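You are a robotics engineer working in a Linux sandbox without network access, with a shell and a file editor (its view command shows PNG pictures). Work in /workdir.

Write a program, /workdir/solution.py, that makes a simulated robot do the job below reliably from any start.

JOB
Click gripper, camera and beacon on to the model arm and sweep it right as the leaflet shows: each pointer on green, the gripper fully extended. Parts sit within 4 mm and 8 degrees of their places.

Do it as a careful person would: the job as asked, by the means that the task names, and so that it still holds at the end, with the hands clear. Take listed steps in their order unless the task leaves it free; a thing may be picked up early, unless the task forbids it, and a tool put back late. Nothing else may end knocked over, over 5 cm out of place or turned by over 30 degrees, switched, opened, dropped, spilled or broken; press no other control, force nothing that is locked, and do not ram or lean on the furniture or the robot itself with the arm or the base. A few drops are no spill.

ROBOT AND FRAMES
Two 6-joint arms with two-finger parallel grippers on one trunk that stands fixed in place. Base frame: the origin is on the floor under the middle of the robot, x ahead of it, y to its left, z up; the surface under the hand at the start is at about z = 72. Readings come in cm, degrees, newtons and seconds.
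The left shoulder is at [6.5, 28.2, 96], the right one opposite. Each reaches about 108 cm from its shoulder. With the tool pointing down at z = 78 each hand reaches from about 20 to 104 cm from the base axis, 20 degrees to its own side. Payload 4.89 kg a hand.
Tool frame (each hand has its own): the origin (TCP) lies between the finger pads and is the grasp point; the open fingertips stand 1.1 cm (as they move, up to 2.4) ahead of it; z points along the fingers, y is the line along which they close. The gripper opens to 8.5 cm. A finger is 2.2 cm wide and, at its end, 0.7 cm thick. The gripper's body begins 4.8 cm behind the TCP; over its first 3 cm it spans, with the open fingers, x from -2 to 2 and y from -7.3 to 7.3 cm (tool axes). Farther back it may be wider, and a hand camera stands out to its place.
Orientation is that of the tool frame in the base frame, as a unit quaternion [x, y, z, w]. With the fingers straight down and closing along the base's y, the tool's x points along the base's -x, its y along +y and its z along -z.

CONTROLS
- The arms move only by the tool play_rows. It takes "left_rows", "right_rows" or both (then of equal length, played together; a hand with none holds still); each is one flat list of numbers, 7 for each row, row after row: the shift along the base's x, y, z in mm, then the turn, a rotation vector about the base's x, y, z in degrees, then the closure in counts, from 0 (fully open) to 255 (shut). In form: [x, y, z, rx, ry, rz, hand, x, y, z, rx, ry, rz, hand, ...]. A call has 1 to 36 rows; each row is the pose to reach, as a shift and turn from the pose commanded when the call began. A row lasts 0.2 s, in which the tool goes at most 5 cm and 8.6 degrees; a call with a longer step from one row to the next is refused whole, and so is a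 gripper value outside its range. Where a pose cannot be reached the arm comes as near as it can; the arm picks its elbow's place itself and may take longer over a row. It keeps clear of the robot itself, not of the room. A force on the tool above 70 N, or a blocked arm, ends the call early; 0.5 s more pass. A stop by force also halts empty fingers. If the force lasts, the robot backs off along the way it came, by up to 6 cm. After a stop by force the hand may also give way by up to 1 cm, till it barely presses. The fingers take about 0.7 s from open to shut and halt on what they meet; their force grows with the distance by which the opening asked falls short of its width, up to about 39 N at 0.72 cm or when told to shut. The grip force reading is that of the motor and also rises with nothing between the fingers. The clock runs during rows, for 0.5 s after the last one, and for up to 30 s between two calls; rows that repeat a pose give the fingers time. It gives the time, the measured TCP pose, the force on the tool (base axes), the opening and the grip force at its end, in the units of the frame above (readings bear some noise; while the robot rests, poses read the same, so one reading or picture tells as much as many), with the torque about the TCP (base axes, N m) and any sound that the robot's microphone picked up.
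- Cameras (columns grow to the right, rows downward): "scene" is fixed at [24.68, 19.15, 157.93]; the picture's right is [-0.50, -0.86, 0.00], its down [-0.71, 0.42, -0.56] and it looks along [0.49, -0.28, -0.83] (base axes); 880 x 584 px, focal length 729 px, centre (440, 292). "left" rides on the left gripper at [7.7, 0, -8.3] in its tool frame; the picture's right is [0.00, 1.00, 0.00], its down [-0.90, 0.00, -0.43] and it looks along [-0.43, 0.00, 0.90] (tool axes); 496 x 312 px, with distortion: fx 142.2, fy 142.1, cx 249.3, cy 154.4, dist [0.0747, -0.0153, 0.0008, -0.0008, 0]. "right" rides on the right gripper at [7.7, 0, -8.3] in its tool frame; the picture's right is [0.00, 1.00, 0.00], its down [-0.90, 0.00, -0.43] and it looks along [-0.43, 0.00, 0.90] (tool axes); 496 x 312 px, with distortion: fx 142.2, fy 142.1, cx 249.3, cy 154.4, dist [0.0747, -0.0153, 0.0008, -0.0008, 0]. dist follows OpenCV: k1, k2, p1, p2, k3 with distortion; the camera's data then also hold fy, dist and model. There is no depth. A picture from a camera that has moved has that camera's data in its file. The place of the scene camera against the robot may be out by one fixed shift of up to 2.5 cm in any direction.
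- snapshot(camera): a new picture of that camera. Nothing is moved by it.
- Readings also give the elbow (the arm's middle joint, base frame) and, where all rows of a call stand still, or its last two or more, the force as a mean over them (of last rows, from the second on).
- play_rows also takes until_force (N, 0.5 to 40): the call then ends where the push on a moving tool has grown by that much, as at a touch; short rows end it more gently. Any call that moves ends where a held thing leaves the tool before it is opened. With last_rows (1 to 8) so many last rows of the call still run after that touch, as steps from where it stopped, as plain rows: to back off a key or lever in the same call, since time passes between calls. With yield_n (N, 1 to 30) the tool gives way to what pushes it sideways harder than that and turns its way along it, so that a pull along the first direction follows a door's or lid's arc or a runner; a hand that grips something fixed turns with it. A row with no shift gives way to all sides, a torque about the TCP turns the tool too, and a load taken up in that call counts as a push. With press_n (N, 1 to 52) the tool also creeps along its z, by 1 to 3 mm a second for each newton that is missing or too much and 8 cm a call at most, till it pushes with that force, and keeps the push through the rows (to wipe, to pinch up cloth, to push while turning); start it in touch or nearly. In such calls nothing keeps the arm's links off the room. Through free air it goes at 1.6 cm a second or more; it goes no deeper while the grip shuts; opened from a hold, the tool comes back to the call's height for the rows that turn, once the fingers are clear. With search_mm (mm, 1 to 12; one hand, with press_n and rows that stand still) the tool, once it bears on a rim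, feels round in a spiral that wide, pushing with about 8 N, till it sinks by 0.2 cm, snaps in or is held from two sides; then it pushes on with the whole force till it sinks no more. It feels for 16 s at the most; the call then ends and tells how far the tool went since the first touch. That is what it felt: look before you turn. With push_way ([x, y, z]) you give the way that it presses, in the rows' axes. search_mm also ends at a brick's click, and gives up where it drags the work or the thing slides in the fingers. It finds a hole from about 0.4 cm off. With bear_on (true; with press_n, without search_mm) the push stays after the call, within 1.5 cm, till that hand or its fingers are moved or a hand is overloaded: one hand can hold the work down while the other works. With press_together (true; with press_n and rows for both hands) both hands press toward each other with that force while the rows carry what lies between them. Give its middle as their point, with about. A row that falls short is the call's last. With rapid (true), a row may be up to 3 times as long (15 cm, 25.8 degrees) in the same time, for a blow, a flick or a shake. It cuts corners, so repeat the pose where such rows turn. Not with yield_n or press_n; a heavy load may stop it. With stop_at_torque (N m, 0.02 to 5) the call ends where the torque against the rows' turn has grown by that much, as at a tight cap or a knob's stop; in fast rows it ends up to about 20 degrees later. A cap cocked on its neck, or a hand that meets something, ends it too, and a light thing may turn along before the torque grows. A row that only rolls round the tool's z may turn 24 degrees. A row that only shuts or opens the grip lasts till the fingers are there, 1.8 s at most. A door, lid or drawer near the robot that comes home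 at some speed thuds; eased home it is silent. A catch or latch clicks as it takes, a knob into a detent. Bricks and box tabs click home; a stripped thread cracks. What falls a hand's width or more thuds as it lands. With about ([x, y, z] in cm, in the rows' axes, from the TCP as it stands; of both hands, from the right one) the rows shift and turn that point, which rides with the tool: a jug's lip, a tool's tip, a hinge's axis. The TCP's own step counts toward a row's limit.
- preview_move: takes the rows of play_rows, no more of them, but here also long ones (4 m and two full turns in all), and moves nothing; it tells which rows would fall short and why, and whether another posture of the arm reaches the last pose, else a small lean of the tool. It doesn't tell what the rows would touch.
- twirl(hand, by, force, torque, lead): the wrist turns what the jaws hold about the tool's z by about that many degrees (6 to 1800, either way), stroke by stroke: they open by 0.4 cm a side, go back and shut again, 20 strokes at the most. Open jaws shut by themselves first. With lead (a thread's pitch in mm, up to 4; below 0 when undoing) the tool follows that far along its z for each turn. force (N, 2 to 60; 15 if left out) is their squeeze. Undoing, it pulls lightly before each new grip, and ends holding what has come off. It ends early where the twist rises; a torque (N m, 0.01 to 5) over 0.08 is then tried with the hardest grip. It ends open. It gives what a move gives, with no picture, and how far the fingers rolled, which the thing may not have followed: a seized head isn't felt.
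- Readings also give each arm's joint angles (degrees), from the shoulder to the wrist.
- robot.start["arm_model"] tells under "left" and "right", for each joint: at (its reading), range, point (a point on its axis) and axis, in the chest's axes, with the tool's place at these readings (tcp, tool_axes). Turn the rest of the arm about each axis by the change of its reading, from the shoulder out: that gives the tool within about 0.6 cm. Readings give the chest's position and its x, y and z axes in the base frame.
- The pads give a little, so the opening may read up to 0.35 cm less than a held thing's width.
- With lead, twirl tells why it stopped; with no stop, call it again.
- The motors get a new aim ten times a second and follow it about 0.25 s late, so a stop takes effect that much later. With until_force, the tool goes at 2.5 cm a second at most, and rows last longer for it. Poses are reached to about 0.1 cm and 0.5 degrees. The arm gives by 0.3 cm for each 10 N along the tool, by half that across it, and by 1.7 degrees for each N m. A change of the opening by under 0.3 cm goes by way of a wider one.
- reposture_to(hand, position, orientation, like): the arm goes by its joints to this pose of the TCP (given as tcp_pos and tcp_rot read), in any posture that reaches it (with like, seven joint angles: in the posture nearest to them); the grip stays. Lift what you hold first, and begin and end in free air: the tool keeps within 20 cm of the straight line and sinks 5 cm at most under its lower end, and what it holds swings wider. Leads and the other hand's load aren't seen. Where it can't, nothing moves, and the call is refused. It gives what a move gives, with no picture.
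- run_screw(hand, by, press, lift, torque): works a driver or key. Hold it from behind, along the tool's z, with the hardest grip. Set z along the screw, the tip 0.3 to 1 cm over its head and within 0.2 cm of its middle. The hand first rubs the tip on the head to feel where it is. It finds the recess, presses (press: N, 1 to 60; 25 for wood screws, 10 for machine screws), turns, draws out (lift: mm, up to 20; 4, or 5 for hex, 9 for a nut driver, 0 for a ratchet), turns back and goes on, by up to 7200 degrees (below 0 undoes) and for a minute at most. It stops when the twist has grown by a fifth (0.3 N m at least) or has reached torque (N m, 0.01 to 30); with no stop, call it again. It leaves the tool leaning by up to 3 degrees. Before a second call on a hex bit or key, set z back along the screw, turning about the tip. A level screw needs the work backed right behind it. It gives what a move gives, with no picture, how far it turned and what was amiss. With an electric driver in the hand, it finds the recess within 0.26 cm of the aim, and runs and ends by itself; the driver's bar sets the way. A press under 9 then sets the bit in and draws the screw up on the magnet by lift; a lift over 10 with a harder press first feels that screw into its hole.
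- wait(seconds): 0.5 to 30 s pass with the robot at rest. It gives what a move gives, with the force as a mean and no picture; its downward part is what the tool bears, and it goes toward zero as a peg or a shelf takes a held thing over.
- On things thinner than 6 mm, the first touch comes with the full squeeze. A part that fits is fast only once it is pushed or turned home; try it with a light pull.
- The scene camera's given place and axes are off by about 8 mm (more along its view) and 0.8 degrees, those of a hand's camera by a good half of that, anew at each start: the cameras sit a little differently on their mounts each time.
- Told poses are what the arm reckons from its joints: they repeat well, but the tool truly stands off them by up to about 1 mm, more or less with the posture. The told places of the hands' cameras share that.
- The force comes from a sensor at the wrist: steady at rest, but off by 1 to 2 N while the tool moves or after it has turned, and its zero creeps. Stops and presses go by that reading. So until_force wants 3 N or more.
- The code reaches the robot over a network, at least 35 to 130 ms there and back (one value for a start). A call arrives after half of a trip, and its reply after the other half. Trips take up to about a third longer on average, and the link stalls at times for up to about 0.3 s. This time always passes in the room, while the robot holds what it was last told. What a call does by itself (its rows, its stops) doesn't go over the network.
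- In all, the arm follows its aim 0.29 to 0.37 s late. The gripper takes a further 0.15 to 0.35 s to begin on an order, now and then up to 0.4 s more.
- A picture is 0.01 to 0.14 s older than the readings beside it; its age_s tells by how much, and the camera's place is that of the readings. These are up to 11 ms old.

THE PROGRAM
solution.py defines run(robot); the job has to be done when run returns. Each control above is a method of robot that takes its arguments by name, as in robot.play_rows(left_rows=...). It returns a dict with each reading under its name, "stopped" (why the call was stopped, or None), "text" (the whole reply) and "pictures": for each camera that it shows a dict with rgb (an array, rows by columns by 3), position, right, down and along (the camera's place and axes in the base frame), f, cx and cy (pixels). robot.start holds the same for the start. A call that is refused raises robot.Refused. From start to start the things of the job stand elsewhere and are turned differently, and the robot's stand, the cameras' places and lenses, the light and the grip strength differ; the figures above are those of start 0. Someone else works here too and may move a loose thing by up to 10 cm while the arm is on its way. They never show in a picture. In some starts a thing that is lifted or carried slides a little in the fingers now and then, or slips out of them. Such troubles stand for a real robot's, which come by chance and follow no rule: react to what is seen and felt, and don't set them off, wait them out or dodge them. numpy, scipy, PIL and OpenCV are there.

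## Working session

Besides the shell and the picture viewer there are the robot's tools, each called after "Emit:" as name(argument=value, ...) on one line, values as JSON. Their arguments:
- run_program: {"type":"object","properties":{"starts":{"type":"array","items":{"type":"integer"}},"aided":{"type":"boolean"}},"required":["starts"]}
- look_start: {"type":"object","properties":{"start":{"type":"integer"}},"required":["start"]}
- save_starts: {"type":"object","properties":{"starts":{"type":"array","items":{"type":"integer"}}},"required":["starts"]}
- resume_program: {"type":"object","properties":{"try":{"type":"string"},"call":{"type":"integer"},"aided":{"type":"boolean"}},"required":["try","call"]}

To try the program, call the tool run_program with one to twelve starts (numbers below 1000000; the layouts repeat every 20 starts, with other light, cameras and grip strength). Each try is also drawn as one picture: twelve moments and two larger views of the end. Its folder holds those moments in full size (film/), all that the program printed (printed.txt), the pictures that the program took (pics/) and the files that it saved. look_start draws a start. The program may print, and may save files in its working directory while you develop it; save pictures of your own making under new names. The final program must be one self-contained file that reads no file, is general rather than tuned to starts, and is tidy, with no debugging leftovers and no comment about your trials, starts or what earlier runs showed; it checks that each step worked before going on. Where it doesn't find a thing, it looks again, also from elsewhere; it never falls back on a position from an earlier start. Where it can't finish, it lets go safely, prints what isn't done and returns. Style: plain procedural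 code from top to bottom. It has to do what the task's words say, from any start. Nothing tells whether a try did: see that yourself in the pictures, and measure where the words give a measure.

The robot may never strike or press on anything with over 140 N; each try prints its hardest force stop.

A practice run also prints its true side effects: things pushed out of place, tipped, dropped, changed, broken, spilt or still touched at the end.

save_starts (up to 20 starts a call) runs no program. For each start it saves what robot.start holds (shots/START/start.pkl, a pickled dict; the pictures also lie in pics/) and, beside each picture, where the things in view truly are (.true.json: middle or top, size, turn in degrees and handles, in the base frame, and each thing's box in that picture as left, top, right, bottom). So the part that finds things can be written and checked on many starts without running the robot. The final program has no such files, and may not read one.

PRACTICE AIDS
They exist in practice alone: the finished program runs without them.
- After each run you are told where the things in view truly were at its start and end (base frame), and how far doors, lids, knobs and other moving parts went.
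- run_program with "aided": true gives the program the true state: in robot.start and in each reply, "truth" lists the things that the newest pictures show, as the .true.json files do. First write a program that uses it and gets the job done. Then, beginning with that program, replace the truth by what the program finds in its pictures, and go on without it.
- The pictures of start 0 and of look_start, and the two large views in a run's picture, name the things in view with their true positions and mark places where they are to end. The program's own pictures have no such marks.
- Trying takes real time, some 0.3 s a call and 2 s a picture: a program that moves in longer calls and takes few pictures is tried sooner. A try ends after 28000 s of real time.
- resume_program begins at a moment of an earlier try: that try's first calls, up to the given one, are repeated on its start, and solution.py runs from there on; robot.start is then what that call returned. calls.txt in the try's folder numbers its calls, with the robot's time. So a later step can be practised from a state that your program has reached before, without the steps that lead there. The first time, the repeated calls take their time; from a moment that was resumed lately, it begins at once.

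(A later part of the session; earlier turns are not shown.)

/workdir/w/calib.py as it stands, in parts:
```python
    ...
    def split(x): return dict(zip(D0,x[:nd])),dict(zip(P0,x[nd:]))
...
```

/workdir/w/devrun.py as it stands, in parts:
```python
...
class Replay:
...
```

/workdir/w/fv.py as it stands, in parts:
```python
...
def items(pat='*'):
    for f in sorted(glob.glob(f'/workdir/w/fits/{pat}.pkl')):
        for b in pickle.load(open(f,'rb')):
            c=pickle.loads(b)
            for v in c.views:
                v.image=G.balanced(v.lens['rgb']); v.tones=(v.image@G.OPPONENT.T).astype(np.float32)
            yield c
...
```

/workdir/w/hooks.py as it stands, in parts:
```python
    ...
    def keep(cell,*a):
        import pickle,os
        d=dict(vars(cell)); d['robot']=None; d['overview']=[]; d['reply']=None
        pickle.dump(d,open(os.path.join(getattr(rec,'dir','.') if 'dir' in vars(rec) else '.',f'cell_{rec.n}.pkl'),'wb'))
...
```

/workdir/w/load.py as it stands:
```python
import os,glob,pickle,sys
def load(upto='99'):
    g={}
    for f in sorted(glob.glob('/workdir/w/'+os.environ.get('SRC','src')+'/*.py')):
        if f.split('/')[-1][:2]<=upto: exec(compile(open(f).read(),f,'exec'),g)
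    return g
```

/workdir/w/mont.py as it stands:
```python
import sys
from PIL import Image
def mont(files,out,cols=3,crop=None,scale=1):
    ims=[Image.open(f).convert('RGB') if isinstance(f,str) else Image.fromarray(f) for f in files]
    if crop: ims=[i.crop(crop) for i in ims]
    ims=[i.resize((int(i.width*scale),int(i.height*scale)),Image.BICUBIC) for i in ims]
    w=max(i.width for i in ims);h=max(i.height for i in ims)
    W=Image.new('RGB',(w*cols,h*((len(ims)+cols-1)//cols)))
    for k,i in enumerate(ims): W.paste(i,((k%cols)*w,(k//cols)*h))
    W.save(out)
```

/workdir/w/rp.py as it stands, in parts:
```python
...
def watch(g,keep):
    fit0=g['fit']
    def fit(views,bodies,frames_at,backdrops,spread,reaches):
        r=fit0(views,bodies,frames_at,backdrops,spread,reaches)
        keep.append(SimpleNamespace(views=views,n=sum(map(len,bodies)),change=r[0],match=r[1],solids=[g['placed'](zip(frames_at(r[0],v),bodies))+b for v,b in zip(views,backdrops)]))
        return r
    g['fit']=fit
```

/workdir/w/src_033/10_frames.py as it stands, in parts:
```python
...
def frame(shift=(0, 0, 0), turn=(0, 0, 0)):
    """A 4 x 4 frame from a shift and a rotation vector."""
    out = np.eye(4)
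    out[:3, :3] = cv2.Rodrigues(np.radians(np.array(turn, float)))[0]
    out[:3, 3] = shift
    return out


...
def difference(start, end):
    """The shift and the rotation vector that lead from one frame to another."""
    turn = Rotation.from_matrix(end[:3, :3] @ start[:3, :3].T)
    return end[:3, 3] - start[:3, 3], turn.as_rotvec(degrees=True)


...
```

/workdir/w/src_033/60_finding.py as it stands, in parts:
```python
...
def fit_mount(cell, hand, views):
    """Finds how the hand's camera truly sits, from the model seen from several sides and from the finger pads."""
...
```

Emit:
run_program(starts=[205,210,211,212,213,214,215,216,217,218], aided=false)

```text
start 205: the program ran to its end; ended at 845 s after 350 calls; force stops 0; side effects: none; picture: runs/033_start205/film.png
truly, at the start (base frame, cm): beacon middle [66.3, 26.3, 73.9], turned 91.0 degrees; model gripper middle [61.1, -4.0, 74.2], turned 44.0 degrees; model camera middle [75.2, 7.9, 73.9], turned -95.0 degrees; turret middle [77.5, -3.7, 81.0], turned to -45.0 degrees (shut -45.0, open 0.0); parts block middle [73.5, 22.3, 72.6], turned -90.0 degrees; slide middle [90.2, 9.0, 86.9], slid to -0.0 (shut 0.0, open 3.0); upper arm middle [82.8, 1.6, 82.5], turned to -90.0 degrees (shut -90.0, open 45.0); wrist middle [90.8, 9.6, 84.7], turned to 90.0 degrees (shut -30.0, open 90.0); forearm middle [89.0, 7.8, 82.5], turned to -0.0 degrees (shut 0.0, open 110.0); arm leaflet middle [105.1, 26.2, 85.3], turned -91.0 degrees
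truly, at the end (base frame, cm): beacon middle [72.7, 0.8, 75.1], turned 146.0 degrees; model gripper middle [77.5, -23.5, 93.9], turned -180.0 degrees; model camera middle [77.5, -18.2, 98.0], turned 0.0 degrees; slide middle [77.5, -21.0, 94.4], slid to 3.0 (shut 0.0, open 3.0); wrist middle [77.5, -16.1, 96.2], turned to 42.0 degrees (shut -30.0, open 90.0); forearm middle [77.5, -12.3, 95.1], turned to 43.3 degrees (shut 0.0, open 110.0); upper arm middle [77.5, -5.8, 89.7], turned to 16.4 degrees (shut -90.0, open 45.0)
truly, parts that move: turret turns from -45 (shut) to 0 (open) degrees: -45 at the start, -45 to 0 on the way, -0 at the end; slide slides from 0 (shut) to 30 (open) mm: -0 at the start, -0 to 30 on the way, 30 at the end; upper arm turns from -90 (shut) to 45 (open) degrees: -90 at the start, -90 to 16.4 on the way, 16.4 at the end; wrist turns from -30 (shut) to 90 (open) degrees: 90 at the start, 42 to 90 on the way, 42 at the end; forearm turns from 0 (shut) to 110 (open) degrees: -0 at the start, -0 to 45.8 on the way, 43.3 at the end
[44] pick gripper True left w 2.96 3.0 tilt8
   [54]  snap
[75] pick camera True left w 2.17 2.21 tilt12
   [76] 20 (left hand): the held thing left the tool; the comma thud
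[76]   travel failed left [92.27 11.12 91.45] [90.51 13.2  96.76]
[102] set_down [67.89 12.   73.03]
[102] shift camera True left [67.91 11.96 73.07]
[117] pick camera True left w 2.17 2.21 tilt47
[123] set_down [66.   12.   71.93]
[137] pick camera True left w 2.17 2.21 tilt12
[141]   hold [0.01 0.   0.15] -0.2 [92.31 11.17 87.32]
   [147]  snap
[179] pick beacon True left w 2.13 2.15 tilt4
   [188]  snap
[212] turret l [-0.1 -0.1  0.2 90.2  0. ]
[230] elbow l [-0.1 -0.2 46.4 89.7 -0. ]
[265] wrist l [ 0.   0.1 43.5 44.3  0. ]
[301] shoulder r [ -3.1 104.7  43.1  44.   -0.1]
[311] stroke slide right 3.6 op [2.38, 2.38] dF [0, 3, 4, 5, 0, 1]
[318] slide r [ -0.2 106.7  43.   41.9   2.9]
[350] end [77.53 -3.79 71.98] [  0.14 106.16  43.34  42.02   2.97] ['gripper', 'camera', 'beacon'] cpu 55
Done.

start 210: the program ran to its end; ended at 645 s after 265 calls; force stops 0; side effects: none; picture: runs/033_start210/film.png
truly, at the start (base frame, cm): beacon middle [69.0, 31.0, 73.9], turned -3.0 degrees; model gripper middle [75.4, 7.7, 74.2], turned -113.0 degrees; model camera middle [80.7, 15.0, 73.9], turned 124.0 degrees; parts block middle [73.5, 22.3, 72.6], turned -90.0 degrees; turret middle [77.5, -3.7, 81.0], turned to -45.0 degrees (shut -45.0, open 0.0); upper arm middle [82.8, 1.6, 82.5], turned to -90.0 degrees (shut -90.0, open 45.0)
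truly, at the end (base frame, cm): beacon middle [72.7, 0.8, 75.1], turned 93.0 degrees; model gripper middle [77.4, -23.4, 93.1], turned 0.0 degrees; model camera middle [77.4, -18.3, 97.6], turned 0.0 degrees; slide middle [77.4, -20.9, 93.8], slid to 3.0 (shut 0.0, open 3.0); wrist middle [77.4, -16.1, 95.8], turned to 43.1 degrees (shut -30.0, open 90.0); forearm middle [77.4, -12.3, 94.9], turned to 46.1 degrees (shut 0.0, open 110.0); upper arm middle [77.5, -5.7, 89.7], turned to 15.7 degrees (shut -90.0, open 45.0)
truly, parts that move: turret turns from -45 (shut) to 0 (open) degrees: -45 at the start, -45 to -0 on the way, -0.4 at the end; upper arm turns from -90 (shut) to 45 (open) degrees: -90 at the start, -90 to 15.7 on the way, 15.7 at the end; slide slides from 0 (shut) to 30 (open) mm: -0 at the start, -0 to 30 on the way, 30 at the end; wrist turns from -30 (shut) to 90 (open) degrees: 90 at the start, 43.1 to 90 on the way, 43.1 at the end; forearm turns from 0 (shut) to 110 (open) degrees: -0 at the start, -0 to 46.6 on the way, 46.1 at the end
[46] pick gripper True left w 2.96 2.99 tilt8
   [55]  snap
[76] pick camera True left w 2.17 2.2 tilt12
[79]   hold [-0.12  0.    0.23] -1.7 [92.27 11.07 87.3 ]
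   [86]  snap
[109] pick beacon True left w 2.13 2.16 tilt4
   [118]  snap
[142] turret l [ 0.  -0.1  0.2 90.   0. ]
[160] elbow l [ 0.2  0.2 46.8 89.8 -0. ]
[179] wrist l [-0.   0.2 46.  44.6  0.1]
[209] stroke shoulder right 105.7 op [2.23, 2.27, 2.27, 2.27] dF [2, 4, 4, 3, 9, 11, 13, 10, 9]
[216] shoulder r [ -0.7 104.2  45.8  44.9  -0. ]
[226] stroke slide right 3.6 op [2.38, 2.38] dF [1, 4, 4, 5, 1, 0]
[234] slide r [ -0.2 105.9  45.9  42.8   2.9]
[265] end [77.48 -3.58 72.  ] [ -0.38 105.98  45.81  42.89   2.92] ['gripper', 'camera', 'beacon'] cpu 35
Done.

start 211: the program ran to its end; ended at 1028 s after 423 calls; force stops 0; side effects: none; picture: runs/033_start211/film.png
truly, at the start (base frame, cm): beacon middle [76.2, 19.7, 73.9], turned -144.0 degrees; model gripper middle [56.0, -16.0, 74.2], turned -1.0 degrees; model camera middle [67.4, -1.5, 73.9], turned 104.0 degrees; turret middle [72.5, -18.7, 81.0], turned to -45.0 degrees (shut -45.0, open 0.0); parts block middle [69.6, 4.9, 72.6], turned -82.0 degrees; upper arm middle [77.8, -13.4, 82.5], turned to -90.0 degrees (shut -90.0, open 45.0)
truly, at the end (base frame, cm): beacon middle [67.7, -14.2, 75.1], turned 78.0 degrees; model gripper middle [72.5, -38.7, 93.1], turned 0.0 degrees; model camera middle [72.5, -33.5, 97.6], turned 180.0 degrees; wrist middle [72.5, -31.3, 95.9], turned to 43.8 degrees (shut -30.0, open 90.0); forearm middle [72.5, -27.5, 94.9], turned to 43.6 degrees (shut 0.0, open 110.0); slide middle [72.5, -36.1, 93.8], slid to 3.0 (shut 0.0, open 3.0); upper arm middle [72.5, -21.0, 89.7], turned to 17.5 degrees (shut -90.0, open 45.0); turret middle [72.5, -18.7, 81.0], turned to 0.0 degrees (shut -45.0, open 0.0)
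truly, parts that move: turret turns from -45 (shut) to 0 (open) degrees: -45 at the start, -45 to 0 on the way, 0 at the end; upper arm turns from -90 (shut) to 45 (open) degrees: -90 at the start, -90 to 17.5 on the way, 17.5 at the end; slide slides from 0 (shut) to 30 (open) mm: -0 at the start, -0 to 30 on the way, 30 at the end; wrist turns from -30 (shut) to 90 (open) degrees: 90 at the start, 43.8 to 90 on the way, 43.8 at the end; forearm turns from 0 (shut) to 110 (open) degrees: -0 at the start, -0 to 45.6 on the way, 43.6 at the end
[62] pick gripper False right w 2.96 0.0 tilt0
[76] pick gripper True right w 2.15 2.2 tilt4
[78]   hold [-0.04  0.   -0.13] 0.3 [85.45 -5.99 90.74]
   [85]  snap
[108] pick camera False right w 2.17 0.0 tilt4
[122] pick camera True right w 2.17 2.24 tilt4
   [132]  snap
[154] pick beacon True left w 2.13 2.16 tilt4
   [155] 17 (left hand): the held thing left the tool; the comma 
[155]   travel failed left [ 67.67 -13.93  80.66] [74.69  4.38 82.03]
[170] shift beacon False left [ 87.5  -11.03  72.96]
[187] turret l [-14.8  -0.2   0.1  89.5  -0. ]
   [203] 8 (right hand): the held thing left the tool; the comma thud, thud
[203]   travel failed right [59.98 -0.01 78.21] [ 65.95   1.12 104.82]
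[203] set_down [61.91 -0.   72.98]
[203] shift beacon True right [67.76  0.42 71.96]
[220] turret r [-44.6   0.3  -0.1  89.2   0.1]
[236]   there True 0.31 [ 77.42 -17.33  76.9 ]
[240] pick beacon True right w 2.13 2.27 tilt135
   [244] 13 (right hand): the force on the tool changed by as mu 
[246] set_down [57.75  1.3  73.09]
   [261] 14 (right hand): the force on the tool changed by as mu 
[263] set_down [61.9 -0.  73.2]
[263] shift beacon True right [61.9   0.01 73.3 ]
[277] pick beacon True right w 2.13 2.12 tilt35
[280]   hold [-0.15  0.   -0.16] -0.2 [ 67.79 -14.19  76.85]
   [287]  snap
[314] turret r [-1.1 -0.3  0.3 88.9  0. ]
[332] elbow r [-0.9  1.1 46.3 88.3 -0.1]
[351] wrist r [-0.3  0.6 43.5 46.9  0.3]
[373] shoulder r [ -2.1 105.5  43.4  45.6  -0. ]
[383] stroke slide right 3.6 op [2.37, 2.37] dF [1, 4, 5, 8, 1, 1]
[392] slide r [  0.3 107.6  43.5  43.6   3. ]
[423] end [ 72.58 -18.78  72.  ] [  0.36 107.6   43.43  43.89   2.96] ['gripper', 'camera', 'beacon'] cpu 58
Done.

start 212: the program ran to its end; ended at 855 s after 332 calls; force stops 0; side effects: none; picture: runs/033_start212/film.png
truly, at the start (base frame, cm): beacon middle [60.3, 31.2, 73.9], turned 144.0 degrees; model gripper middle [56.5, 19.2, 74.2], turned -156.0 degrees; model camera middle [61.3, 24.1, 73.9], turned -157.0 degrees; turret middle [72.5, 1.3, 81.0], turned to -45.0 degrees (shut -45.0, open 0.0); upper arm middle [77.8, 6.6, 82.5], turned to -90.0 degrees (shut -90.0, open 45.0); parts block middle [68.5, 27.3, 72.6], turned -90.0 degrees; slide middle [85.2, 14.0, 86.9], slid to -0.0 (shut 0.0, open 3.0); forearm middle [84.0, 12.8, 82.5], turned to -0.0 degrees (shut 0.0, open 110.0); wrist middle [85.8, 14.6, 84.7], turned to 90.0 degrees (shut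 -30.0, open 90.0); arm leaflet middle [98.3, 30.0, 85.3], turned -72.0 degrees
truly, at the end (base frame, cm): beacon middle [67.7, 5.8, 75.1], turned 82.0 degrees; model gripper middle [72.5, -18.4, 93.2], turned -180.0 degrees; model camera middle [72.5, -13.3, 97.7], turned 0.0 degrees; slide middle [72.5, -15.9, 93.9], slid to 3.0 (shut 0.0, open 3.0); wrist middle [72.5, -11.1, 95.9], turned to 43.5 degrees (shut -30.0, open 90.0); forearm middle [72.5, -7.3, 94.9], turned to 45.2 degrees (shut 0.0, open 110.0); parts block middle [68.5, 27.3, 72.6], turned -90.0 degrees; upper arm middle [72.5, -0.8, 89.7], turned to 15.9 degrees (shut -90.0, open 45.0)
truly, parts that move: turret turns from -45 (shut) to 0 (open) degrees: -45 at the start, -45 to 0 on the way, 0 at the end; upper arm turns from -90 (shut) to 45 (open) degrees: -90 at the start, -90 to 15.9 on the way, 15.9 at the end; slide slides from 0 (shut) to 30 (open) mm: -0 at the start, -0 to 30 on the way, 30 at the end; forearm turns from 0 (shut) to 110 (open) degrees: -0 at the start, -0 to 46.3 on the way, 45.2 at the end; wrist turns from -30 (shut) to 90 (open) degrees: 90 at the start, 43.5 to 90 on the way, 43.5 at the end
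[46] pick gripper True left w 2.15 2.21 tilt0
   [56]  snap
[56] push 0.0 left [0.1  0.1  0.06] Fz [1.0, 5.5, 6.4, 0.7, 4.1] F [1.3 1.7 4.1]
   [86] 13 (left hand): the force on the tool changed by as muc 
[88] set_down [67.89 16.   72.92]
[88] shift camera True left [67.88 16.   73.01]
[102] pick camera True left w 2.17 2.21 tilt47
   [106] 14 (left hand): the force on the tool changed by as muc 
[108] set_down [66.   16.   71.89]
[122] pick camera True left w 2.17 2.21 tilt4
   [130]  snap
[152] pick beacon True left w 2.13 2.18 tilt4
   [161]  snap
[187] turret l [-0.1 -0.2  0.1 90.5  0.1]
[206] elbow l [ 0.1  0.1 46.7 89.6 -0.1]
[224] wrist l [-0.   0.1 45.1 45.5  0.1]
[261] shoulder l [  0.2 104.5  44.9  45.5  -0. ]
[291] stroke slide right 3.6 op [2.35, 2.35] dF [3, 4, 4, 7, 0, 1]
[299] slide r [  0.3 106.1  45.1  43.4   2.9]
[332] end [72.51  1.38 72.05] [  0.01 106.08  45.17  43.34   2.92] ['gripper', 'camera', 'beacon'] cpu 53
Done.

start 213: the program ran to its end; ended at 1143 s after 442 calls; force stops 0; side effects: none; picture: runs/033_start213/film.png
truly, at the start (base frame, cm): beacon middle [83.1, 29.2, 73.9], turned -36.0 degrees; model gripper middle [60.6, 2.2, 74.2], turned 97.0 degrees; model camera middle [78.5, 19.9, 73.9], turned -79.0 degrees; turret middle [77.5, 1.3, 81.0], turned to -45.0 degrees (shut -45.0, open 0.0); parts block middle [73.5, 27.3, 72.6], turned -90.0 degrees; upper arm middle [82.8, 6.6, 82.5], turned to -90.0 degrees (shut -90.0, open 45.0)
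truly, at the end (base frame, cm): beacon middle [72.7, 5.8, 75.1], turned -92.0 degrees; model gripper middle [77.4, -18.5, 92.6], turned 180.0 degrees; model camera middle [77.4, -13.6, 97.2], turned 0.0 degrees; slide middle [77.4, -16.0, 93.3], slid to 3.0 (shut 0.0, open 3.0); wrist middle [77.4, -11.3, 95.6], turned to 44.8 degrees (shut -30.0, open 90.0); forearm middle [77.4, -7.5, 94.8], turned to 45.9 degrees (shut 0.0, open 110.0); parts block middle [73.5, 27.3, 72.6], turned -90.0 degrees
truly, parts that move: turret turns from -45 (shut) to 0 (open) degrees: -45 at the start, -45 to 0 on the way, -0.4 at the end; upper arm turns from -90 (shut) to 45 (open) degrees: -90 at the start, -90 to 18.2 on the way, 16.6 at the end; slide slides from 0 (shut) to 30 (open) mm: -0 at the start, -0 to 30 on the way, 30 at the end; wrist turns from -30 (shut) to 90 (open) degrees: 90 at the start, 40.2 to 90 on the way, 44.8 at the end; forearm turns from 0 (shut) to 110 (open) degrees: -0 at the start, -0 to 46.4 on the way, 45.9 at the end
[46] pick gripper True left w 2.96 2.99 tilt4
   [54]  snap
[75] pick camera True left w 2.17 2.21 tilt8
[77]   hold [0.03 0.   0.12] -0.1 [92.29 16.1  87.28]
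   [82]  snap
[102] pick beacon True left w 2.13 2.13 tilt4
   [110]  snap
[134] turret l [ 0.2 -0.2  0.3 89.7  0. ]
[152] elbow l [-0.1 -0.  47.  89.4 -0. ]
[168] wrist l [-0.2 -0.2 45.3 44.4  0.1]
[208] shoulder l [  0.  104.6  45.5  44.1  -0. ]
[237] stroke slide right 3.6 op [2.37, 2.37] dF [0, 3, 4, 5, 0, 1]
[245] slide r [ -0.2 106.8  45.2  42.    3. ]
[280] end [77.5   1.38 72.07] [ -0.35 106.81  45.22  41.69   2.9 ] ['gripper', 'camera', 'beacon'] cpu 38
[296] survey [106.83  17.54  85.56]
[305] stroke slide right 3.6 op [2.39] dF [0, 6, 0, 0]
[313] slide r [  0.1 108.5  45.2  40.2   3. ]
[344] end [77.48  1.41 72.07] [  0.01 108.52  45.1   40.22   3.  ] ['gripper', 'camera', 'beacon'] cpu 51
[360] survey [106.83  17.54  85.57]
[376] wrist r [ -0.  108.5  45.4  46.    2.9]
[392] shoulder r [ -0.2 105.3  45.6  46.    2.9]
[401] stroke slide right 3.6 op [2.39] dF [0, 5, 0, 0]
[409] slide r [ -0.4 106.8  45.6  44.6   3. ]
[442] end [77.49  1.38 72.08] [ -0.31 106.83  45.62  44.63   2.94] ['gripper', 'camera', 'beacon'] cpu 69
Done.

start 214: the program ran to its end; ended at 817 s after 335 calls; force stops 0; side effects: none; picture: runs/033_start214/film.png
truly, at the start (base frame, cm): beacon middle [53.5, 21.9, 73.9], turned 48.0 degrees; model gripper middle [59.9, 9.6, 74.2], turned -139.0 degrees; model camera middle [73.0, 13.2, 73.9], turned -20.0 degrees; turret middle [72.5, -3.7, 81.0], turned to -45.0 degrees (shut -45.0, open 0.0); upper arm middle [77.8, 1.6, 82.5], turned to -90.0 degrees (shut -90.0, open 45.0); parts block middle [72.6, 19.3, 72.6], turned -121.0 degrees; slide middle [85.2, 9.0, 86.9], slid to -0.0 (shut 0.0, open 3.0); wrist middle [85.8, 9.6, 84.7], turned to 90.0 degrees (shut -30.0, open 90.0); forearm middle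 [84.0, 7.8, 82.5], turned to -0.0 degrees (shut 0.0, open 110.0); arm leaflet middle [93.1, 15.0, 85.3], turned -82.0 degrees
truly, at the end (base frame, cm): beacon middle [67.7, 0.8, 75.1], turned 17.0 degrees; model gripper middle [72.5, -23.7, 91.9], turned -180.0 degrees; model camera middle [72.5, -19.0, 96.7], turned 0.0 degrees; slide middle [72.5, -21.2, 92.7], slid to 3.0 (shut 0.0, open 3.0); wrist middle [72.5, -16.6, 95.2], turned to 45.5 degrees (shut -30.0, open 90.0); forearm middle [72.5, -12.8, 94.5], turned to 46.3 degrees (shut 0.0, open 110.0); upper arm middle [72.5, -6.0, 89.7], turned to 17.9 degrees (shut -90.0, open 45.0)
truly, parts that move: turret turns from -45 (shut) to 0 (open) degrees: -45 at the start, -45 to 0 on the way, -0 at the end; upper arm turns from -90 (shut) to 45 (open) degrees: -90 at the start, -90 to 17.9 on the way, 17.9 at the end; slide slides from 0 (shut) to 30 (open) mm: -0 at the start, -0 to 30 on the way, 30 at the end; wrist turns from -30 (shut) to 90 (open) degrees: 90 at the start, 41.8 to 90 on the way, 45.5 at the end; forearm turns from 0 (shut) to 110 (open) degrees: -0 at the start, -0 to 46.3 on the way, 46.3 at the end
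[45] pick gripper True left w 2.96 3.0 tilt0
   [55]  snap
[75] pick camera True left w 2.17 2.18 tilt0
   [83]  snap
[104] pick beacon True left w 2.13 2.15 tilt4
   [113]  snap
[138] turret l [-0.  -0.2  0.1 90.6  0.1]
[157] elbow l [-0.1  0.3 46.5 89.8 -0.1]
[173] wrist l [ 0.   0.  46.2 43.6  0.1]
[210] shoulder r [ -1.6 104.5  45.9  43.7  -0.1]
[220] stroke slide right 3.6 op [2.42, 2.42] dF [0, 4, 4, 7, 0, 1]
[226] slide r [ -0.  106.5  45.9  41.8   3. ]
[257] end [72.57 -3.75 72.01] [  0.02 106.51  46.04  41.56   2.92] ['gripper', 'camera', 'beacon'] cpu 33
[273] survey [97.4  16.65 85.53]
[288] wrist r [ -0.3 106.5  46.1  48.2   2.9]
[296] stroke slide right 3.6 op [2.42] dF [1, 7, 0, 0]
[304] slide r [ -0.  107.8  46.4  45.2   2.9]
[335] end [72.58 -3.73 72.  ] [ -0.07 107.78  46.55  45.06   2.94] ['gripper', 'camera', 'beacon'] cpu 44
Done.

start 215: the program ran to its end; ended at 776 s after 315 calls; force stops 0; side effects: none; picture: runs/033_start215/film.png
truly, at the start (base frame, cm): beacon middle [72.0, 14.0, 73.9], turned -20.0 degrees; model gripper middle [47.9, -16.1, 74.2], turned 157.0 degrees; model camera middle [58.6, 2.5, 73.9], turned 13.0 degrees; turret middle [67.5, -13.7, 81.0], turned to -45.0 degrees (shut -45.0, open 0.0); parts block middle [63.5, 12.3, 72.6], turned -90.0 degrees; slide middle [80.2, -1.0, 86.9], slid to -0.0 (shut 0.0, open 3.0); upper arm middle [72.8, -8.4, 82.5], turned to -90.0 degrees (shut -90.0, open 45.0); wrist middle [80.8, -0.4, 84.7], turned to 90.0 degrees (shut -30.0, open 90.0); forearm middle [79.0, -2.2, 82.5], turned to -0.0 degrees (shut 0.0, open 110.0); arm leaflet middle [91.4, 13.0, 85.3], turned -75.0 degrees
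truly, at the end (base frame, cm): beacon middle [62.7, -9.2, 75.1], turned -116.0 degrees; model gripper middle [67.5, -33.5, 93.2], turned 0.0 degrees; model camera middle [67.5, -28.3, 97.7], turned 180.0 degrees; wrist middle [67.5, -26.1, 95.9], turned to 43.8 degrees (shut -30.0, open 90.0); slide middle [67.5, -30.9, 93.9], slid to 3.0 (shut 0.0, open 3.0); forearm middle [67.5, -22.3, 94.9], turned to 44.7 degrees (shut 0.0, open 110.0); upper arm middle [67.5, -15.8, 89.7], turned to 16.2 degrees (shut -90.0, open 45.0); turret middle [67.5, -13.7, 81.0], turned to -0.1 degrees (shut -45.0, open 0.0); parts block middle [63.5, 12.3, 72.6], turned -90.0 degrees
truly, parts that move: turret turns from -45 (shut) to 0 (open) degrees: -45 at the start, -45 to 0 on the way, -0.1 at the end; slide slides from 0 (shut) to 30 (open) mm: -0 at the start, -0 to 30 on the way, 30 at the end; upper arm turns from -90 (shut) to 45 (open) degrees: -90 at the start, -90 to 16.2 on the way, 16.2 at the end; wrist turns from -30 (shut) to 90 (open) degrees: 90 at the start, 43.8 to 90 on the way, 43.8 at the end; forearm turns from 0 (shut) to 110 (open) degrees: -0 at the start, -0 to 46.3 on the way, 44.7 at the end
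[48] pick gripper True left w 2.15 2.18 tilt16
[51]   hold [0.08 0.   0.18] 0.2 [80.02 -0.95 90.57]
   [59]  snap
[59] push 0.0 left [ 0.01  0.02 -0.11] Fz [0.2, 2.0, -0.3, 2.2, 4.0] F [0.  0.9 4. ]
[82] pick camera True left w 2.17 2.18 tilt4
   [83] 22 (left hand): the held thing left the tool; the comma thud
[83]   travel failed left [82.34  1.4  91.46] [65.8   2.21 93.68]
[104] pick camera True left w 2.17 2.18 tilt35
   [108] 14 (left hand): the force on the tool changed by as muc 
[110] set_down [66.    2.   71.99]
[124] pick camera True left w 2.17 2.18 tilt4
[127]   hold [-0.03  0.    0.37] 1.6 [82.22  1.26 87.26]
   [133]  snap
[154] pick beacon True left w 2.13 2.15 tilt4
   [163]  snap
[187] turret l [ 0.  -0.1 -0.  90.8  0.1]
[207] elbow l [-0.   0.3 46.7 89.5 -0.1]
[223] wrist l [ 0.1  0.4 44.7 45.5  0.1]
[254] stroke shoulder right 105.7 op [2.22, 2.22, 2.22, 2.22] dF [0, 10, 10, 11, 13, 14, 15, 7, 7]
[262] shoulder r [ -2.8 104.7  44.5  45.9   0.1]
[273] stroke slide right 3.6 op [2.42, 2.42] dF [1, 3, 4, 5, 1, 1]
[281] slide r [ -0.2 106.2  44.7  43.8   2.9]
[315] end [ 67.56 -13.79  72.01] [ -0.11 106.35  44.63  43.65   2.93] ['gripper', 'camera', 'beacon'] cpu 42
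Done.

start 216: the program ran to its end; ended at 1620 s after 761 calls; force stops 0; side effects: none; picture: runs/033_start216/film.png
truly, at the start (base frame, cm): beacon middle [76.5, 23.7, 73.9], turned -138.0 degrees; model gripper middle [63.2, 7.6, 74.2], turned 41.0 degrees; model camera middle [65.2, 24.9, 73.9], turned -174.0 degrees; parts block middle [62.1, 23.2, 72.6], turned -58.0 degrees; turret middle [77.5, -3.7, 81.0], turned to -45.0 degrees (shut -45.0, open 0.0); upper arm middle [82.8, 1.6, 82.5], turned to -90.0 degrees (shut -90.0, open 45.0); slide middle [90.2, 9.0, 86.9], slid to -0.0 (shut 0.0, open 3.0); wrist middle [90.8, 9.6, 84.7], turned to 90.0 degrees (shut -30.0, open 90.0); forearm middle [89.0, 7.8, 82.5], turned to -0.0 degrees (shut 0.0, open 110.0)
truly, at the end (base frame, cm): beacon middle [72.7, 0.8, 75.1], turned 140.0 degrees; model gripper middle [77.5, -23.7, 93.4], turned 0.0 degrees; model camera middle [77.5, -18.4, 97.7], turned 0.0 degrees; slide middle [77.5, -21.1, 94.0], slid to 3.0 (shut 0.0, open 3.0); wrist middle [77.5, -16.2, 95.9], turned to 41.3 degrees (shut -30.0, open 90.0); parts block middle [62.1, 23.2, 72.6], turned -58.0 degrees; forearm middle [77.5, -12.4, 94.9], turned to 44.9 degrees (shut 0.0, open 110.0); upper arm middle [77.5, -5.9, 89.7], turned to 16.6 degrees (shut -90.0, open 45.0)
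truly, parts that move: turret turns from -45 (shut) to 0 (open) degrees: -45 at the start, -45 to 0 on the way, -0 at the end; upper arm turns from -90 (shut) to 45 (open) degrees: -90 at the start, -90 to 16.6 on the way, 16.6 at the end; slide slides from 0 (shut) to 30 (open) mm: -0 at the start, -0 to 30 on the way, 30 at the end; wrist turns from -30 (shut) to 90 (open) degrees: 90 at the start, 41.3 to 90 on the way, 41.3 at the end; forearm turns from 0 (shut) to 110 (open) degrees: -0 at the start, -0 to 45.6 on the way, 44.9 at the end
2.24] [-45.05  -0.47   0.36  89.19   0.06]
[232] survey [111.12  22.59  85.92]
Stopped: the left camera does not make out the model
[233] end [75.79 -3.57 72.27] [-45.05  -0.41   0.22  89.16   0.07] [] cpu 28
[249] survey [111.01  22.82  85.89]
[265] mount left False 0.42 [0. 0. 0.] [75.8  -3.57 72.24] [-45.08  -0.46   0.32  89.28   0.08]
[282] survey [111.01  22.83  85.89]
[296] mount left False 0.3 [0. 0. 0.] [75.81 -3.56 72.24] [-45.05  -0.35   0.19  89.48   0.07]
[313] survey [111.12  22.61  85.91]
[329] mount left False 0.31 [0. 0. 0.] [75.79 -3.55 72.26] [-45.13  -0.49   0.3   89.04   0.04]
[346] survey [111.12  22.6   85.9 ]
Stopped: the left camera does not make out the model
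[347] end [75.81 -3.56 72.25] [-44.99  -0.34   0.25  89.15   0.08] [] cpu 41
[363] survey [111.12  22.59  85.89]
[377] mount left False 0.23 [0. 0. 0.] [75.8  -3.57 72.24] [-45.03  -0.35   0.12  89.6    0.07]
[394] survey [111.12  22.6   85.91]
[408] mount left False 0.23 [0. 0. 0.] [75.81 -3.56 72.26] [-45.07  -0.37   0.24  89.4    0.05]
[425] survey [111.12  22.61  85.91]
[441] mount left False 0.34 [0. 0. 0.] [75.83 -3.55 72.26] [-46.81  -0.46   0.21  89.35   0.08]
[458] survey [111.51  22.85  85.91]
Stopped: the left camera does not make out the model
[459] end [75.82 -3.54 72.26] [-47.01  -0.52   0.29  89.35   0.07] [] cpu 56
[475] survey [111.51  22.84  85.93]
[491] mount left False 0.38 [0. 0. 0.] [75.82 -3.55 72.28] [-47.1   -0.47   0.24  89.3    0.03]
[508] survey [111.62  22.62  85.9 ]
[523] mount left True 0.49 [0.04 0.1  1.51] [77.49 -3.6  71.85] [-44.64   0.25   0.16  90.25   0.02]
[536] pick gripper True left w 2.96 3.01 tilt8
   [548]  snap
[548] push 0.0 left [-0.03  0.   -0.11] Fz [0.6, 0.5, 3.6, 5.0, -0.0, 2.4, 4.0] F [ 0.2 -0.4  4. ]
[570] pick camera True left w 2.17 2.2 tilt12
   [584]  snap
[584] push 0.0 left [ 0.04 -0.08 -0.02] Fz [-0.1, 0.7, 3.0, 2.5, 3.6, 4.0, 4.8, 5.4] F [-2.  -1.2  5.4]
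[604] pick beacon True left w 2.13 2.13 tilt4
   [614]  snap
[614] push 0.0 left [ 0.   -0.09  0.12] Fz [-0.5, 2.3, 0.1, 0.2, 1.9] F [-0.1 -3.   1.9]
[639] turret l [-0.3 -0.1  0.3 89.   0. ]
[656] elbow l [-0.2  0.9 44.6 89.9 -0. ]
[674] wrist l [-0.3  0.2 44.2 43.4  0.2]
[712] shoulder r [ -1.2 105.1  44.6  43.6   0. ]
[722] stroke slide right 3.6 op [2.42, 2.42] dF [0, 4, 4, 7, 0, 0]
[730] slide r [  0.4 106.7  44.9  41.2   3.1]
[761] end [77.49 -3.81 72.04] [  0.11 106.32  45.09  41.27   2.98] ['gripper', 'camera', 'beacon'] cpu 95
Not done: the wrist is not set

start 217: the program ran to its end; ended at 660 s after 270 calls; force stops 0; side effects: none; picture: runs/033_start217/film.png
truly, at the start (base frame, cm): beacon middle [70.7, 15.9, 73.1], turned -42.0 degrees; model gripper middle [73.4, -1.2, 74.2], turned -118.0 degrees; model camera middle [74.6, 3.7, 73.9], turned 99.0 degrees; turret middle [72.5, -13.7, 81.0], turned to -45.0 degrees (shut -45.0, open 0.0); upper arm middle [77.8, -8.4, 82.5], turned to -90.0 degrees (shut -90.0, open 45.0); parts block middle [64.2, 8.1, 72.6], turned -91.0 degrees; slide middle [85.2, -1.0, 86.9], slid to -0.0 (shut 0.0, open 3.0); wrist middle [85.8, -0.4, 84.7], turned to 90.0 degrees (shut -30.0, open 90.0); forearm middle [84.0, -2.2, 82.5], turned to -0.0 degrees (shut 0.0, open 110.0)
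truly, at the end (base frame, cm): beacon middle [67.7, -9.2, 75.1], turned -168.0 degrees; model gripper middle [72.4, -33.5, 92.9], turned 0.0 degrees; model camera middle [72.5, -28.4, 97.5], turned 0.0 degrees; wrist middle [72.5, -26.2, 95.8], turned to 44.3 degrees (shut -30.0, open 90.0); slide middle [72.4, -31.0, 93.6], slid to 3.0 (shut 0.0, open 3.0); forearm middle [72.5, -22.4, 94.9], turned to 45.2 degrees (shut 0.0, open 110.0); upper arm middle [72.5, -15.8, 89.7], turned to 16.4 degrees (shut -90.0, open 45.0); turret middle [72.5, -13.7, 81.0], turned to -0.2 degrees (shut -45.0, open 0.0); parts block middle [64.2, 8.1, 72.6], turned -91.0 degrees
truly, parts that move: turret turns from -45 (shut) to 0 (open) degrees: -45 at the start, -45 to -0 on the way, -0.2 at the end; upper arm turns from -90 (shut) to 45 (open) degrees: -90 at the start, -90 to 16.4 on the way, 16.4 at the end; slide slides from 0 (shut) to 30 (open) mm: -0 at the start, -0 to 30 on the way, 30 at the end; wrist turns from -30 (shut) to 90 (open) degrees: 90 at the start, 44.3 to 90 on the way, 44.3 at the end; forearm turns from 0 (shut) to 110 (open) degrees: -0 at the start, -0 to 46.4 on the way, 45.2 at the end
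[44] pick gripper True left w 2.96 3.0 tilt25
   [54]  snap
[75] pick camera True left w 2.17 2.2 tilt12
   [84]  snap
[107] pick beacon True left w 2.13 2.12 tilt60
   [117]  snap
[141] turret l [-0.1 -0.2  0.1 90.3  0.1]
[162] elbow l [-0.2  0.  46.8 89.3 -0.1]
[181] wrist l [-0.1  0.1 45.5 45.7  0.1]
[212] stroke shoulder right 105.7 op [2.24, 2.28, 2.28, 2.28] dF [1, 7, 10, 9, 13, 13, 17, 9, 9]
[219] shoulder r [ -1.4 104.9  45.   46.1   0. ]
[229] stroke slide right 3.6 op [2.4, 2.4] dF [0, 5, 4, 5, 0, 0]
[238] slide r [ -0.2 106.5  45.   44.3   2.9]
[270] end [ 72.53 -13.78  72.08] [ -0.12 106.34  45.23  44.3    3.  ] ['gripper', 'camera', 'beacon'] cpu 34
Done.

start 218: the program ran to its end; ended at 646 s after 261 calls; force stops 0; side effects: none; picture: runs/033_start218/film.png
truly, at the start (base frame, cm): beacon middle [70.3, 28.6, 73.9], turned 47.0 degrees; model gripper middle [61.3, 12.2, 74.2], turned -154.0 degrees; model camera middle [81.2, 14.8, 73.9], turned 3.0 degrees; turret middle [72.5, -3.7, 81.0], turned to -45.0 degrees (shut -45.0, open 0.0); upper arm middle [77.8, 1.6, 82.5], turned to -90.0 degrees (shut -90.0, open 45.0); slide middle [85.2, 9.0, 86.9], slid to -0.0 (shut 0.0, open 3.0); forearm middle [84.0, 7.8, 82.5], turned to -0.0 degrees (shut 0.0, open 110.0); wrist middle [85.8, 9.6, 84.7], turned to 90.0 degrees (shut -30.0, open 90.0)
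truly, at the end (base frame, cm): beacon middle [67.7, 0.8, 75.1], turned -75.0 degrees; model gripper middle [72.4, -23.6, 92.9], turned 180.0 degrees; model camera middle [72.4, -18.5, 97.4], turned 180.0 degrees; slide middle [72.4, -21.1, 93.6], slid to 3.0 (shut 0.0, open 3.0); wrist middle [72.4, -16.3, 95.7], turned to 43.2 degrees (shut -30.0, open 90.0); forearm middle [72.4, -12.4, 94.8], turned to 45.6 degrees (shut 0.0, open 110.0); upper arm middle [72.5, -5.8, 89.7], turned to 16.5 degrees (shut -90.0, open 45.0)
truly, parts that move: turret turns from -45 (shut) to 0 (open) degrees: -45 at the start, -45 to 0 on the way, -0.4 at the end; upper arm turns from -90 (shut) to 45 (open) degrees: -90 at the start, -90 to 16.5 on the way, 16.5 at the end; slide slides from 0 (shut) to 30 (open) mm: -0 at the start, -0 to 30 on the way, 30 at the end; forearm turns from 0 (shut) to 110 (open) degrees: -0 at the start, -0 to 46.5 on the way, 45.6 at the end; wrist turns from -30 (shut) to 90 (open) degrees: 90 at the start, 43.2 to 90 on the way, 43.2 at the end
[46] pick gripper True left w 2.96 2.99 tilt0
   [55]  snap
[76] pick camera True left w 2.17 2.21 tilt12
   [85]  snap
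[105] pick beacon True left w 2.13 2.12 tilt4
   [115]  snap
[139] turret l [-0.1 -0.1 -0.  90.3  0.1]
[158] elbow l [ 0.2  0.2 46.7 89.2 -0.1]
[175] wrist l [-0.  -0.  45.5 45.5  0.1]
[213] shoulder r [ -1.4 104.8  45.3  45.6  -0. ]
[223] stroke slide right 3.6 op [2.37, 2.37] dF [0, 3, 3, 7, 0, 0]
[229] slide r [ -0.2 106.5  45.5  43.1   2.9]
[261] end [72.42 -3.7  71.99] [ -0.31 106.52  45.58  43.03   2.92] ['gripper', 'camera', 'beacon'] cpu 36
Done.
```

```bash
cd /workdir; grep -h "mount left True\|mount right True" runs/*/printed.txt | sed 's/.*mount//' | cut -c1-50 | sort -u | awk '{print}' | tr -d '[]' | awk '{print $1,$3,$4,$5,$6}' | sort -k5 -g | awk 'NR<=6 || 0; {a[NR]=$0} END {print "..."; for(i=NR-6;i<=NR;i++) print a[i]; print NR}'; head -12 runs/033_start216/printed.txt; cat w/dials.py; cat start0/pics/000_left.json; python - <<'E'
import json
for s in (216,218):
    p=json.load(open(f'/workdir/runs/033_start{s}/pics/'+sorted(f for f in __import__('os').listdir(f'/workdir/runs/033_start{s}/pics') if f.endswith('left.json'))[0])); print(p)
E
```

```text
left 0.72 0.03 0.06 -1.22
right 0.73 0.01 -0.43 -1.15
left 0.74 0.57 0.19 -0.83
left 0.77 -0.21 0.24 -0.83
left 0.79 -0.1 0.24 -0.81
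right 0.74 0.07 0.47 -0.59
...
left 0.8 -0.14 0.06 0.85
left 0.77 0.3 0.24 0.89
right 0.76 0.06 -0.55 0.89
left 0.69 0.04 0.23 1.
left 0.7 0.05 0.24 1.
left 0.8 -0.06 0.15 1.12
left 0.49 0.04 0.1 1.51
76
[33] mount left False 0.3 [0. 0. 0.] [75.79 -3.56 72.26] [-45.12  -0.4    0.13  89.43   0.06]
[50] survey [111.12  22.6   85.91]
[66] mount left False 0.31 [0. 0. 0.] [75.82 -3.56 72.26] [-45.    -0.36   0.21  89.33   0.06]
[83] survey [111.12  22.6   85.92]
[99] mount left False 0.3 [0. 0. 0.] [75.8  -3.56 72.27] [-45.05  -0.42   0.19  89.21   0.04]
[116] survey [111.12  22.58  85.89]
Stopped: the left camera does not make out the model
[117] end [75.81 -3.58 72.24] [-45.05  -0.37   0.2   89.08   0.06] [] cpu 16
[133] survey [111.01  22.82  85.89]
[149] mount left False 0.3 [0. 0. 0.] [75.79 -3.57 72.24] [-45.05  -0.31  -0.    89.75   0.1 ]
[166] survey [111.12  22.59  85.91]
[182] mount left False 0.31 [0. 0. 0.] [75.81 -3.57 72.26] [-45.08  -0.39   0.23  89.14   0.09]
"""rectified dials from the last pictures of runs: dials.py RUNDIR..."""
from rp import *
import glob,json,sys,re
from PIL import Image
g=load('99'); G=SimpleNamespace(**g)
def tiles(d):
    txt=open(d+'/printed.txt').read()
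    cells=sorted(glob.glob(d+'/cell_*.pkl'),key=lambda f:int(re.findall(r'_(\d+)\.pkl',f)[0]))
    cell=SimpleNamespace(**pickle.load(open(cells[-1],'rb'))); F=G.link_frames(cell.base,cell.joints); views=[]
    for f in sorted(glob.glob(d+'/pics/*.json'))[-13:]:
        p=json.load(open(f)); p['rgb']=np.array(Image.open(f[:-4]+'png').convert('RGB')); views.append(G.make_view(cell.hands[f.split('_')[-1][:-5]],p))
    out=[]
    for k in(2,3,4):
        c=G.carry(F[k],(-1.75,0,0))
        def sc(v): e=v.told[:3,3]-c; px=G.pixels_of(v,G.carry(G.from_base(v),c)); return -e[0]/np.linalg.norm(e)**2*(30<px[0]<466 and 20<px[1]<175)
        v=max(views,key=sc); u=np.linspace(2.4,-2.4,84)
        pts=c+u[None,:,None]*G.Y+u[:,None,None]*G.Z
        out.append(np.clip(np.nan_to_num(G.read(v.image,G.pixels_of(v,G.carry(G.from_base(v),pts))))*230,0,255).astype(np.uint8))
    im=np.ascontiguousarray(np.hstack(out+[np.zeros((84,6,3),np.uint8)])); cv2.putText(im,d.split('start')[-1],(2,12),0,.45,(255,0,255),1); return im
mont([tiles(d) for d in sys.argv[1:]],'dials.png',4,scale=1.3)
{"position": [56.48, 30.8, 106.47], "right": [0.0002, 1.0, -0.0007], "down": [0.9026, 0.0001, 0.4305], "along": [0.4305, -0.0007, -0.9026], "f": 142.2, "cx": 249.3, "cy": 154.4, "fy": 142.1, "dist": [0.0747, -0.0153, 0.0008, -0.0008, 0], "model": "radial", "age_s": 0.127}{'position': [58.63, 34.08, 109.58], 'right': [0.0004, 1.0, 0.0025], 'down': [0.903, -0.0013, 0.4296], 'along': [0.4296, 0.0021, -0.903], 'f': 142.2, 'cx': 249.3, 'cy': 154.4, 'fy': 142.1, 'dist': [0.0747, -0.0153, 0.0008, -0.0008, 0], 'model': 'radial', 'age_s': 0.031}
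{'position': [53.8, 44.23, 113.46], 'right': [0.0006, 1.0, 0.0003], 'down': [0.9027, -0.0007, 0.4302], 'along': [0.4302, 0.0001, -0.9027], 'f': 142.2, 'cx': 249.3, 'cy': 154.4, 'fy': 142.1, 'dist': [0.0747, -0.0153, 0.0008, -0.0008, 0], 'model': 'radial', 'age_s': 0.117}
```

View /workdir/w/dials.png

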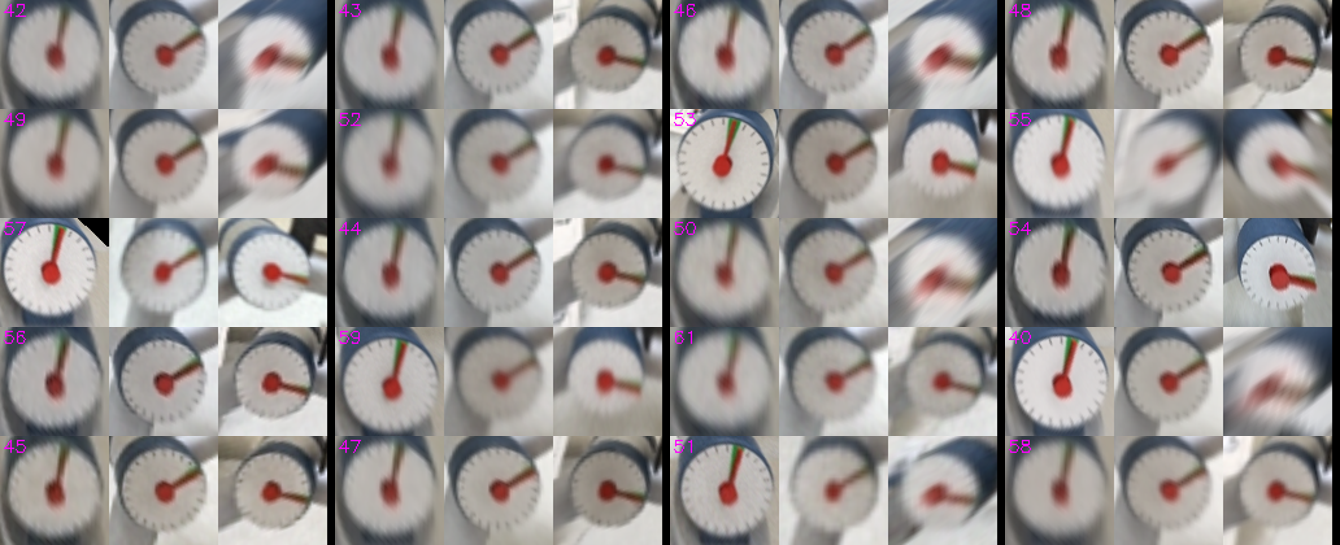

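```bash
cd /workdir/w; export OMP_NUM_THREADS=1 OPENBLAS_NUM_THREADS=1; cat > colm.py <<'E'
from rp import *
import sys,pickle,io,contextlib
run=tuple(map(int,sys.argv[1].split(',')))
g=load('99'); rp=Replay(run,int(sys.argv[2]))
f0=g['fit_mount']; out=open('mt_%d_%d.pkl'%run,'wb')
def fm(cell,hand,views):
    d=dict(vars(cell)); d['robot']=None; d['overview']=[]; d['reply']=None
    vs=[SimpleNamespace(**{**vars(v),'lens':{k:x for k,x in v.lens.items() if k!='rgb'}}) for v in views]
    blob=pickle.dumps((SimpleNamespace(**d),hand.side,vs)); r=f0(cell,hand,views)
    pickle.dump((rp.n,blob,hand.mount_error,cell.base,r),out); return r
g['fit_mount']=fm
try:
    with contextlib.redirect_stdout(io.StringIO()): g['run'](rp)
except End as e: pass
print(run,rp.n)
E
(SRC=src_033 python colm.py 33,216 761 & for s in 210 213 214 217 218; do SRC=src_033 python colm.py 33,$s 240; done; wait)
cat > m1.py <<'E'
from rp import *
import pickle,sys
g=load('99'); G=SimpleNamespace(**g); keep=[]; watch(g,keep)
def cases(f):
    f=open(f,'rb')
    while True:
        try: yield pickle.load(f)
        except EOFError: return
if __name__=='__main__':
  for k,(n,blob,me,base,r) in enumerate(cases('mt_33_216.pkl')):
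    if k not in (0,1,13,14): continue
    for z in (0,1,1.5,2,2.5):
        cell,side,views=pickle.loads(blob); hand=cell.hands[side]; hand.mount_error=G.frame((0,0,z))
        if side=='left': cell.base=G.frame((z*.85,0,-z*.1))@cell.base
        r=G.fit_mount(cell,hand,views); print(n,side,z,r,round(keep[-1].match,2),hand.mount_error[:3,3],G.difference(np.eye(4),hand.mount_error)[1],cell.base[:3,3])
E
python m1.py
```

```text
(33, 210) 241
(33, 213) 241
(33, 214) 241
(33, 216) 761
(33, 217) 241
(33, 218) 241
33 left 0 False 0.3 [0. 0. 0.] [0. 0. 0.] [75.79 -3.56 72.26]
33 left 1 True 0.75 [-0.07  0.27  1.67] [-0.13  0.1   0.29] [77.53 -3.57 71.83]
33 left 1.5 True 0.77 [-0.07  0.29  1.65] [-0.09  0.09  0.28] [77.53 -3.58 71.83]
33 left 2 True 0.75 [-0.07  0.3   1.65] [-0.08  0.09  0.27] [77.53 -3.58 71.84]
33 left 2.5 True 0.74 [-0.07  0.3   1.65] [-0.08  0.09  0.27] [77.53 -3.58 71.84]
66 left 0 False 0.31 [0. 0. 0.] [0. 0. 0.] [75.82 -3.56 72.26]
66 left 1 True 0.75 [-0.07  0.27  1.67] [-0.22  0.11  0.3 ] [77.53 -3.57 71.81]
66 left 1.5 True 0.77 [-0.07  0.28  1.65] [-0.18  0.11  0.27] [77.53 -3.57 71.82]
66 left 2 True 0.76 [-0.08  0.29  1.65] [-0.18  0.11  0.25] [77.53 -3.57 71.82]
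66 left 2.5 True 0.75 [-0.08  0.29  1.65] [-0.18  0.11  0.25] [77.53 -3.57 71.82]
523 left 0 True 0.49 [0.04 0.1  1.51] [-0.66 -0.16  0.02] [77.49 -3.6  71.85]
523 left 1 True 0.76 [-0.08  0.27  1.67] [-0.17  0.1   0.24] [77.52 -3.58 71.84]
523 left 1.5 True 0.78 [-0.08  0.29  1.65] [-0.13  0.1   0.22] [77.52 -3.58 71.85]
523 left 2 True 0.76 [-0.08  0.29  1.65] [-0.13  0.1   0.21] [77.52 -3.59 71.85]
523 left 2.5 True 0.75 [-0.08  0.29  1.65] [-0.13  0.1   0.21] [77.52 -3.59 71.85]
691 right 0 True 0.65 [ 0.35  0.41 -0.08] [ 0.02 -0.86 -0.09] [77.56 -3.75 72.01]
691 right 1 True 0.63 [ 0.35  0.41 -0.07] [ 0.02 -0.85 -0.08] [77.56 -3.75 72.  ]
691 right 1.5 True 0.55 [ 0.37  0.41 -0.06] [ 0.03 -0.91 -0.02] [77.55 -3.74 72.  ]
691 right 2 True 0.48 [ 0.34  0.41 -0.05] [ 0.03 -0.8  -0.14] [77.58 -3.73 72.  ]
691 right 2.5 True 0.46 [ 0.4   0.4  -0.03] [ 0.02 -1.01  0.11] [77.53 -3.73 71.99]
```

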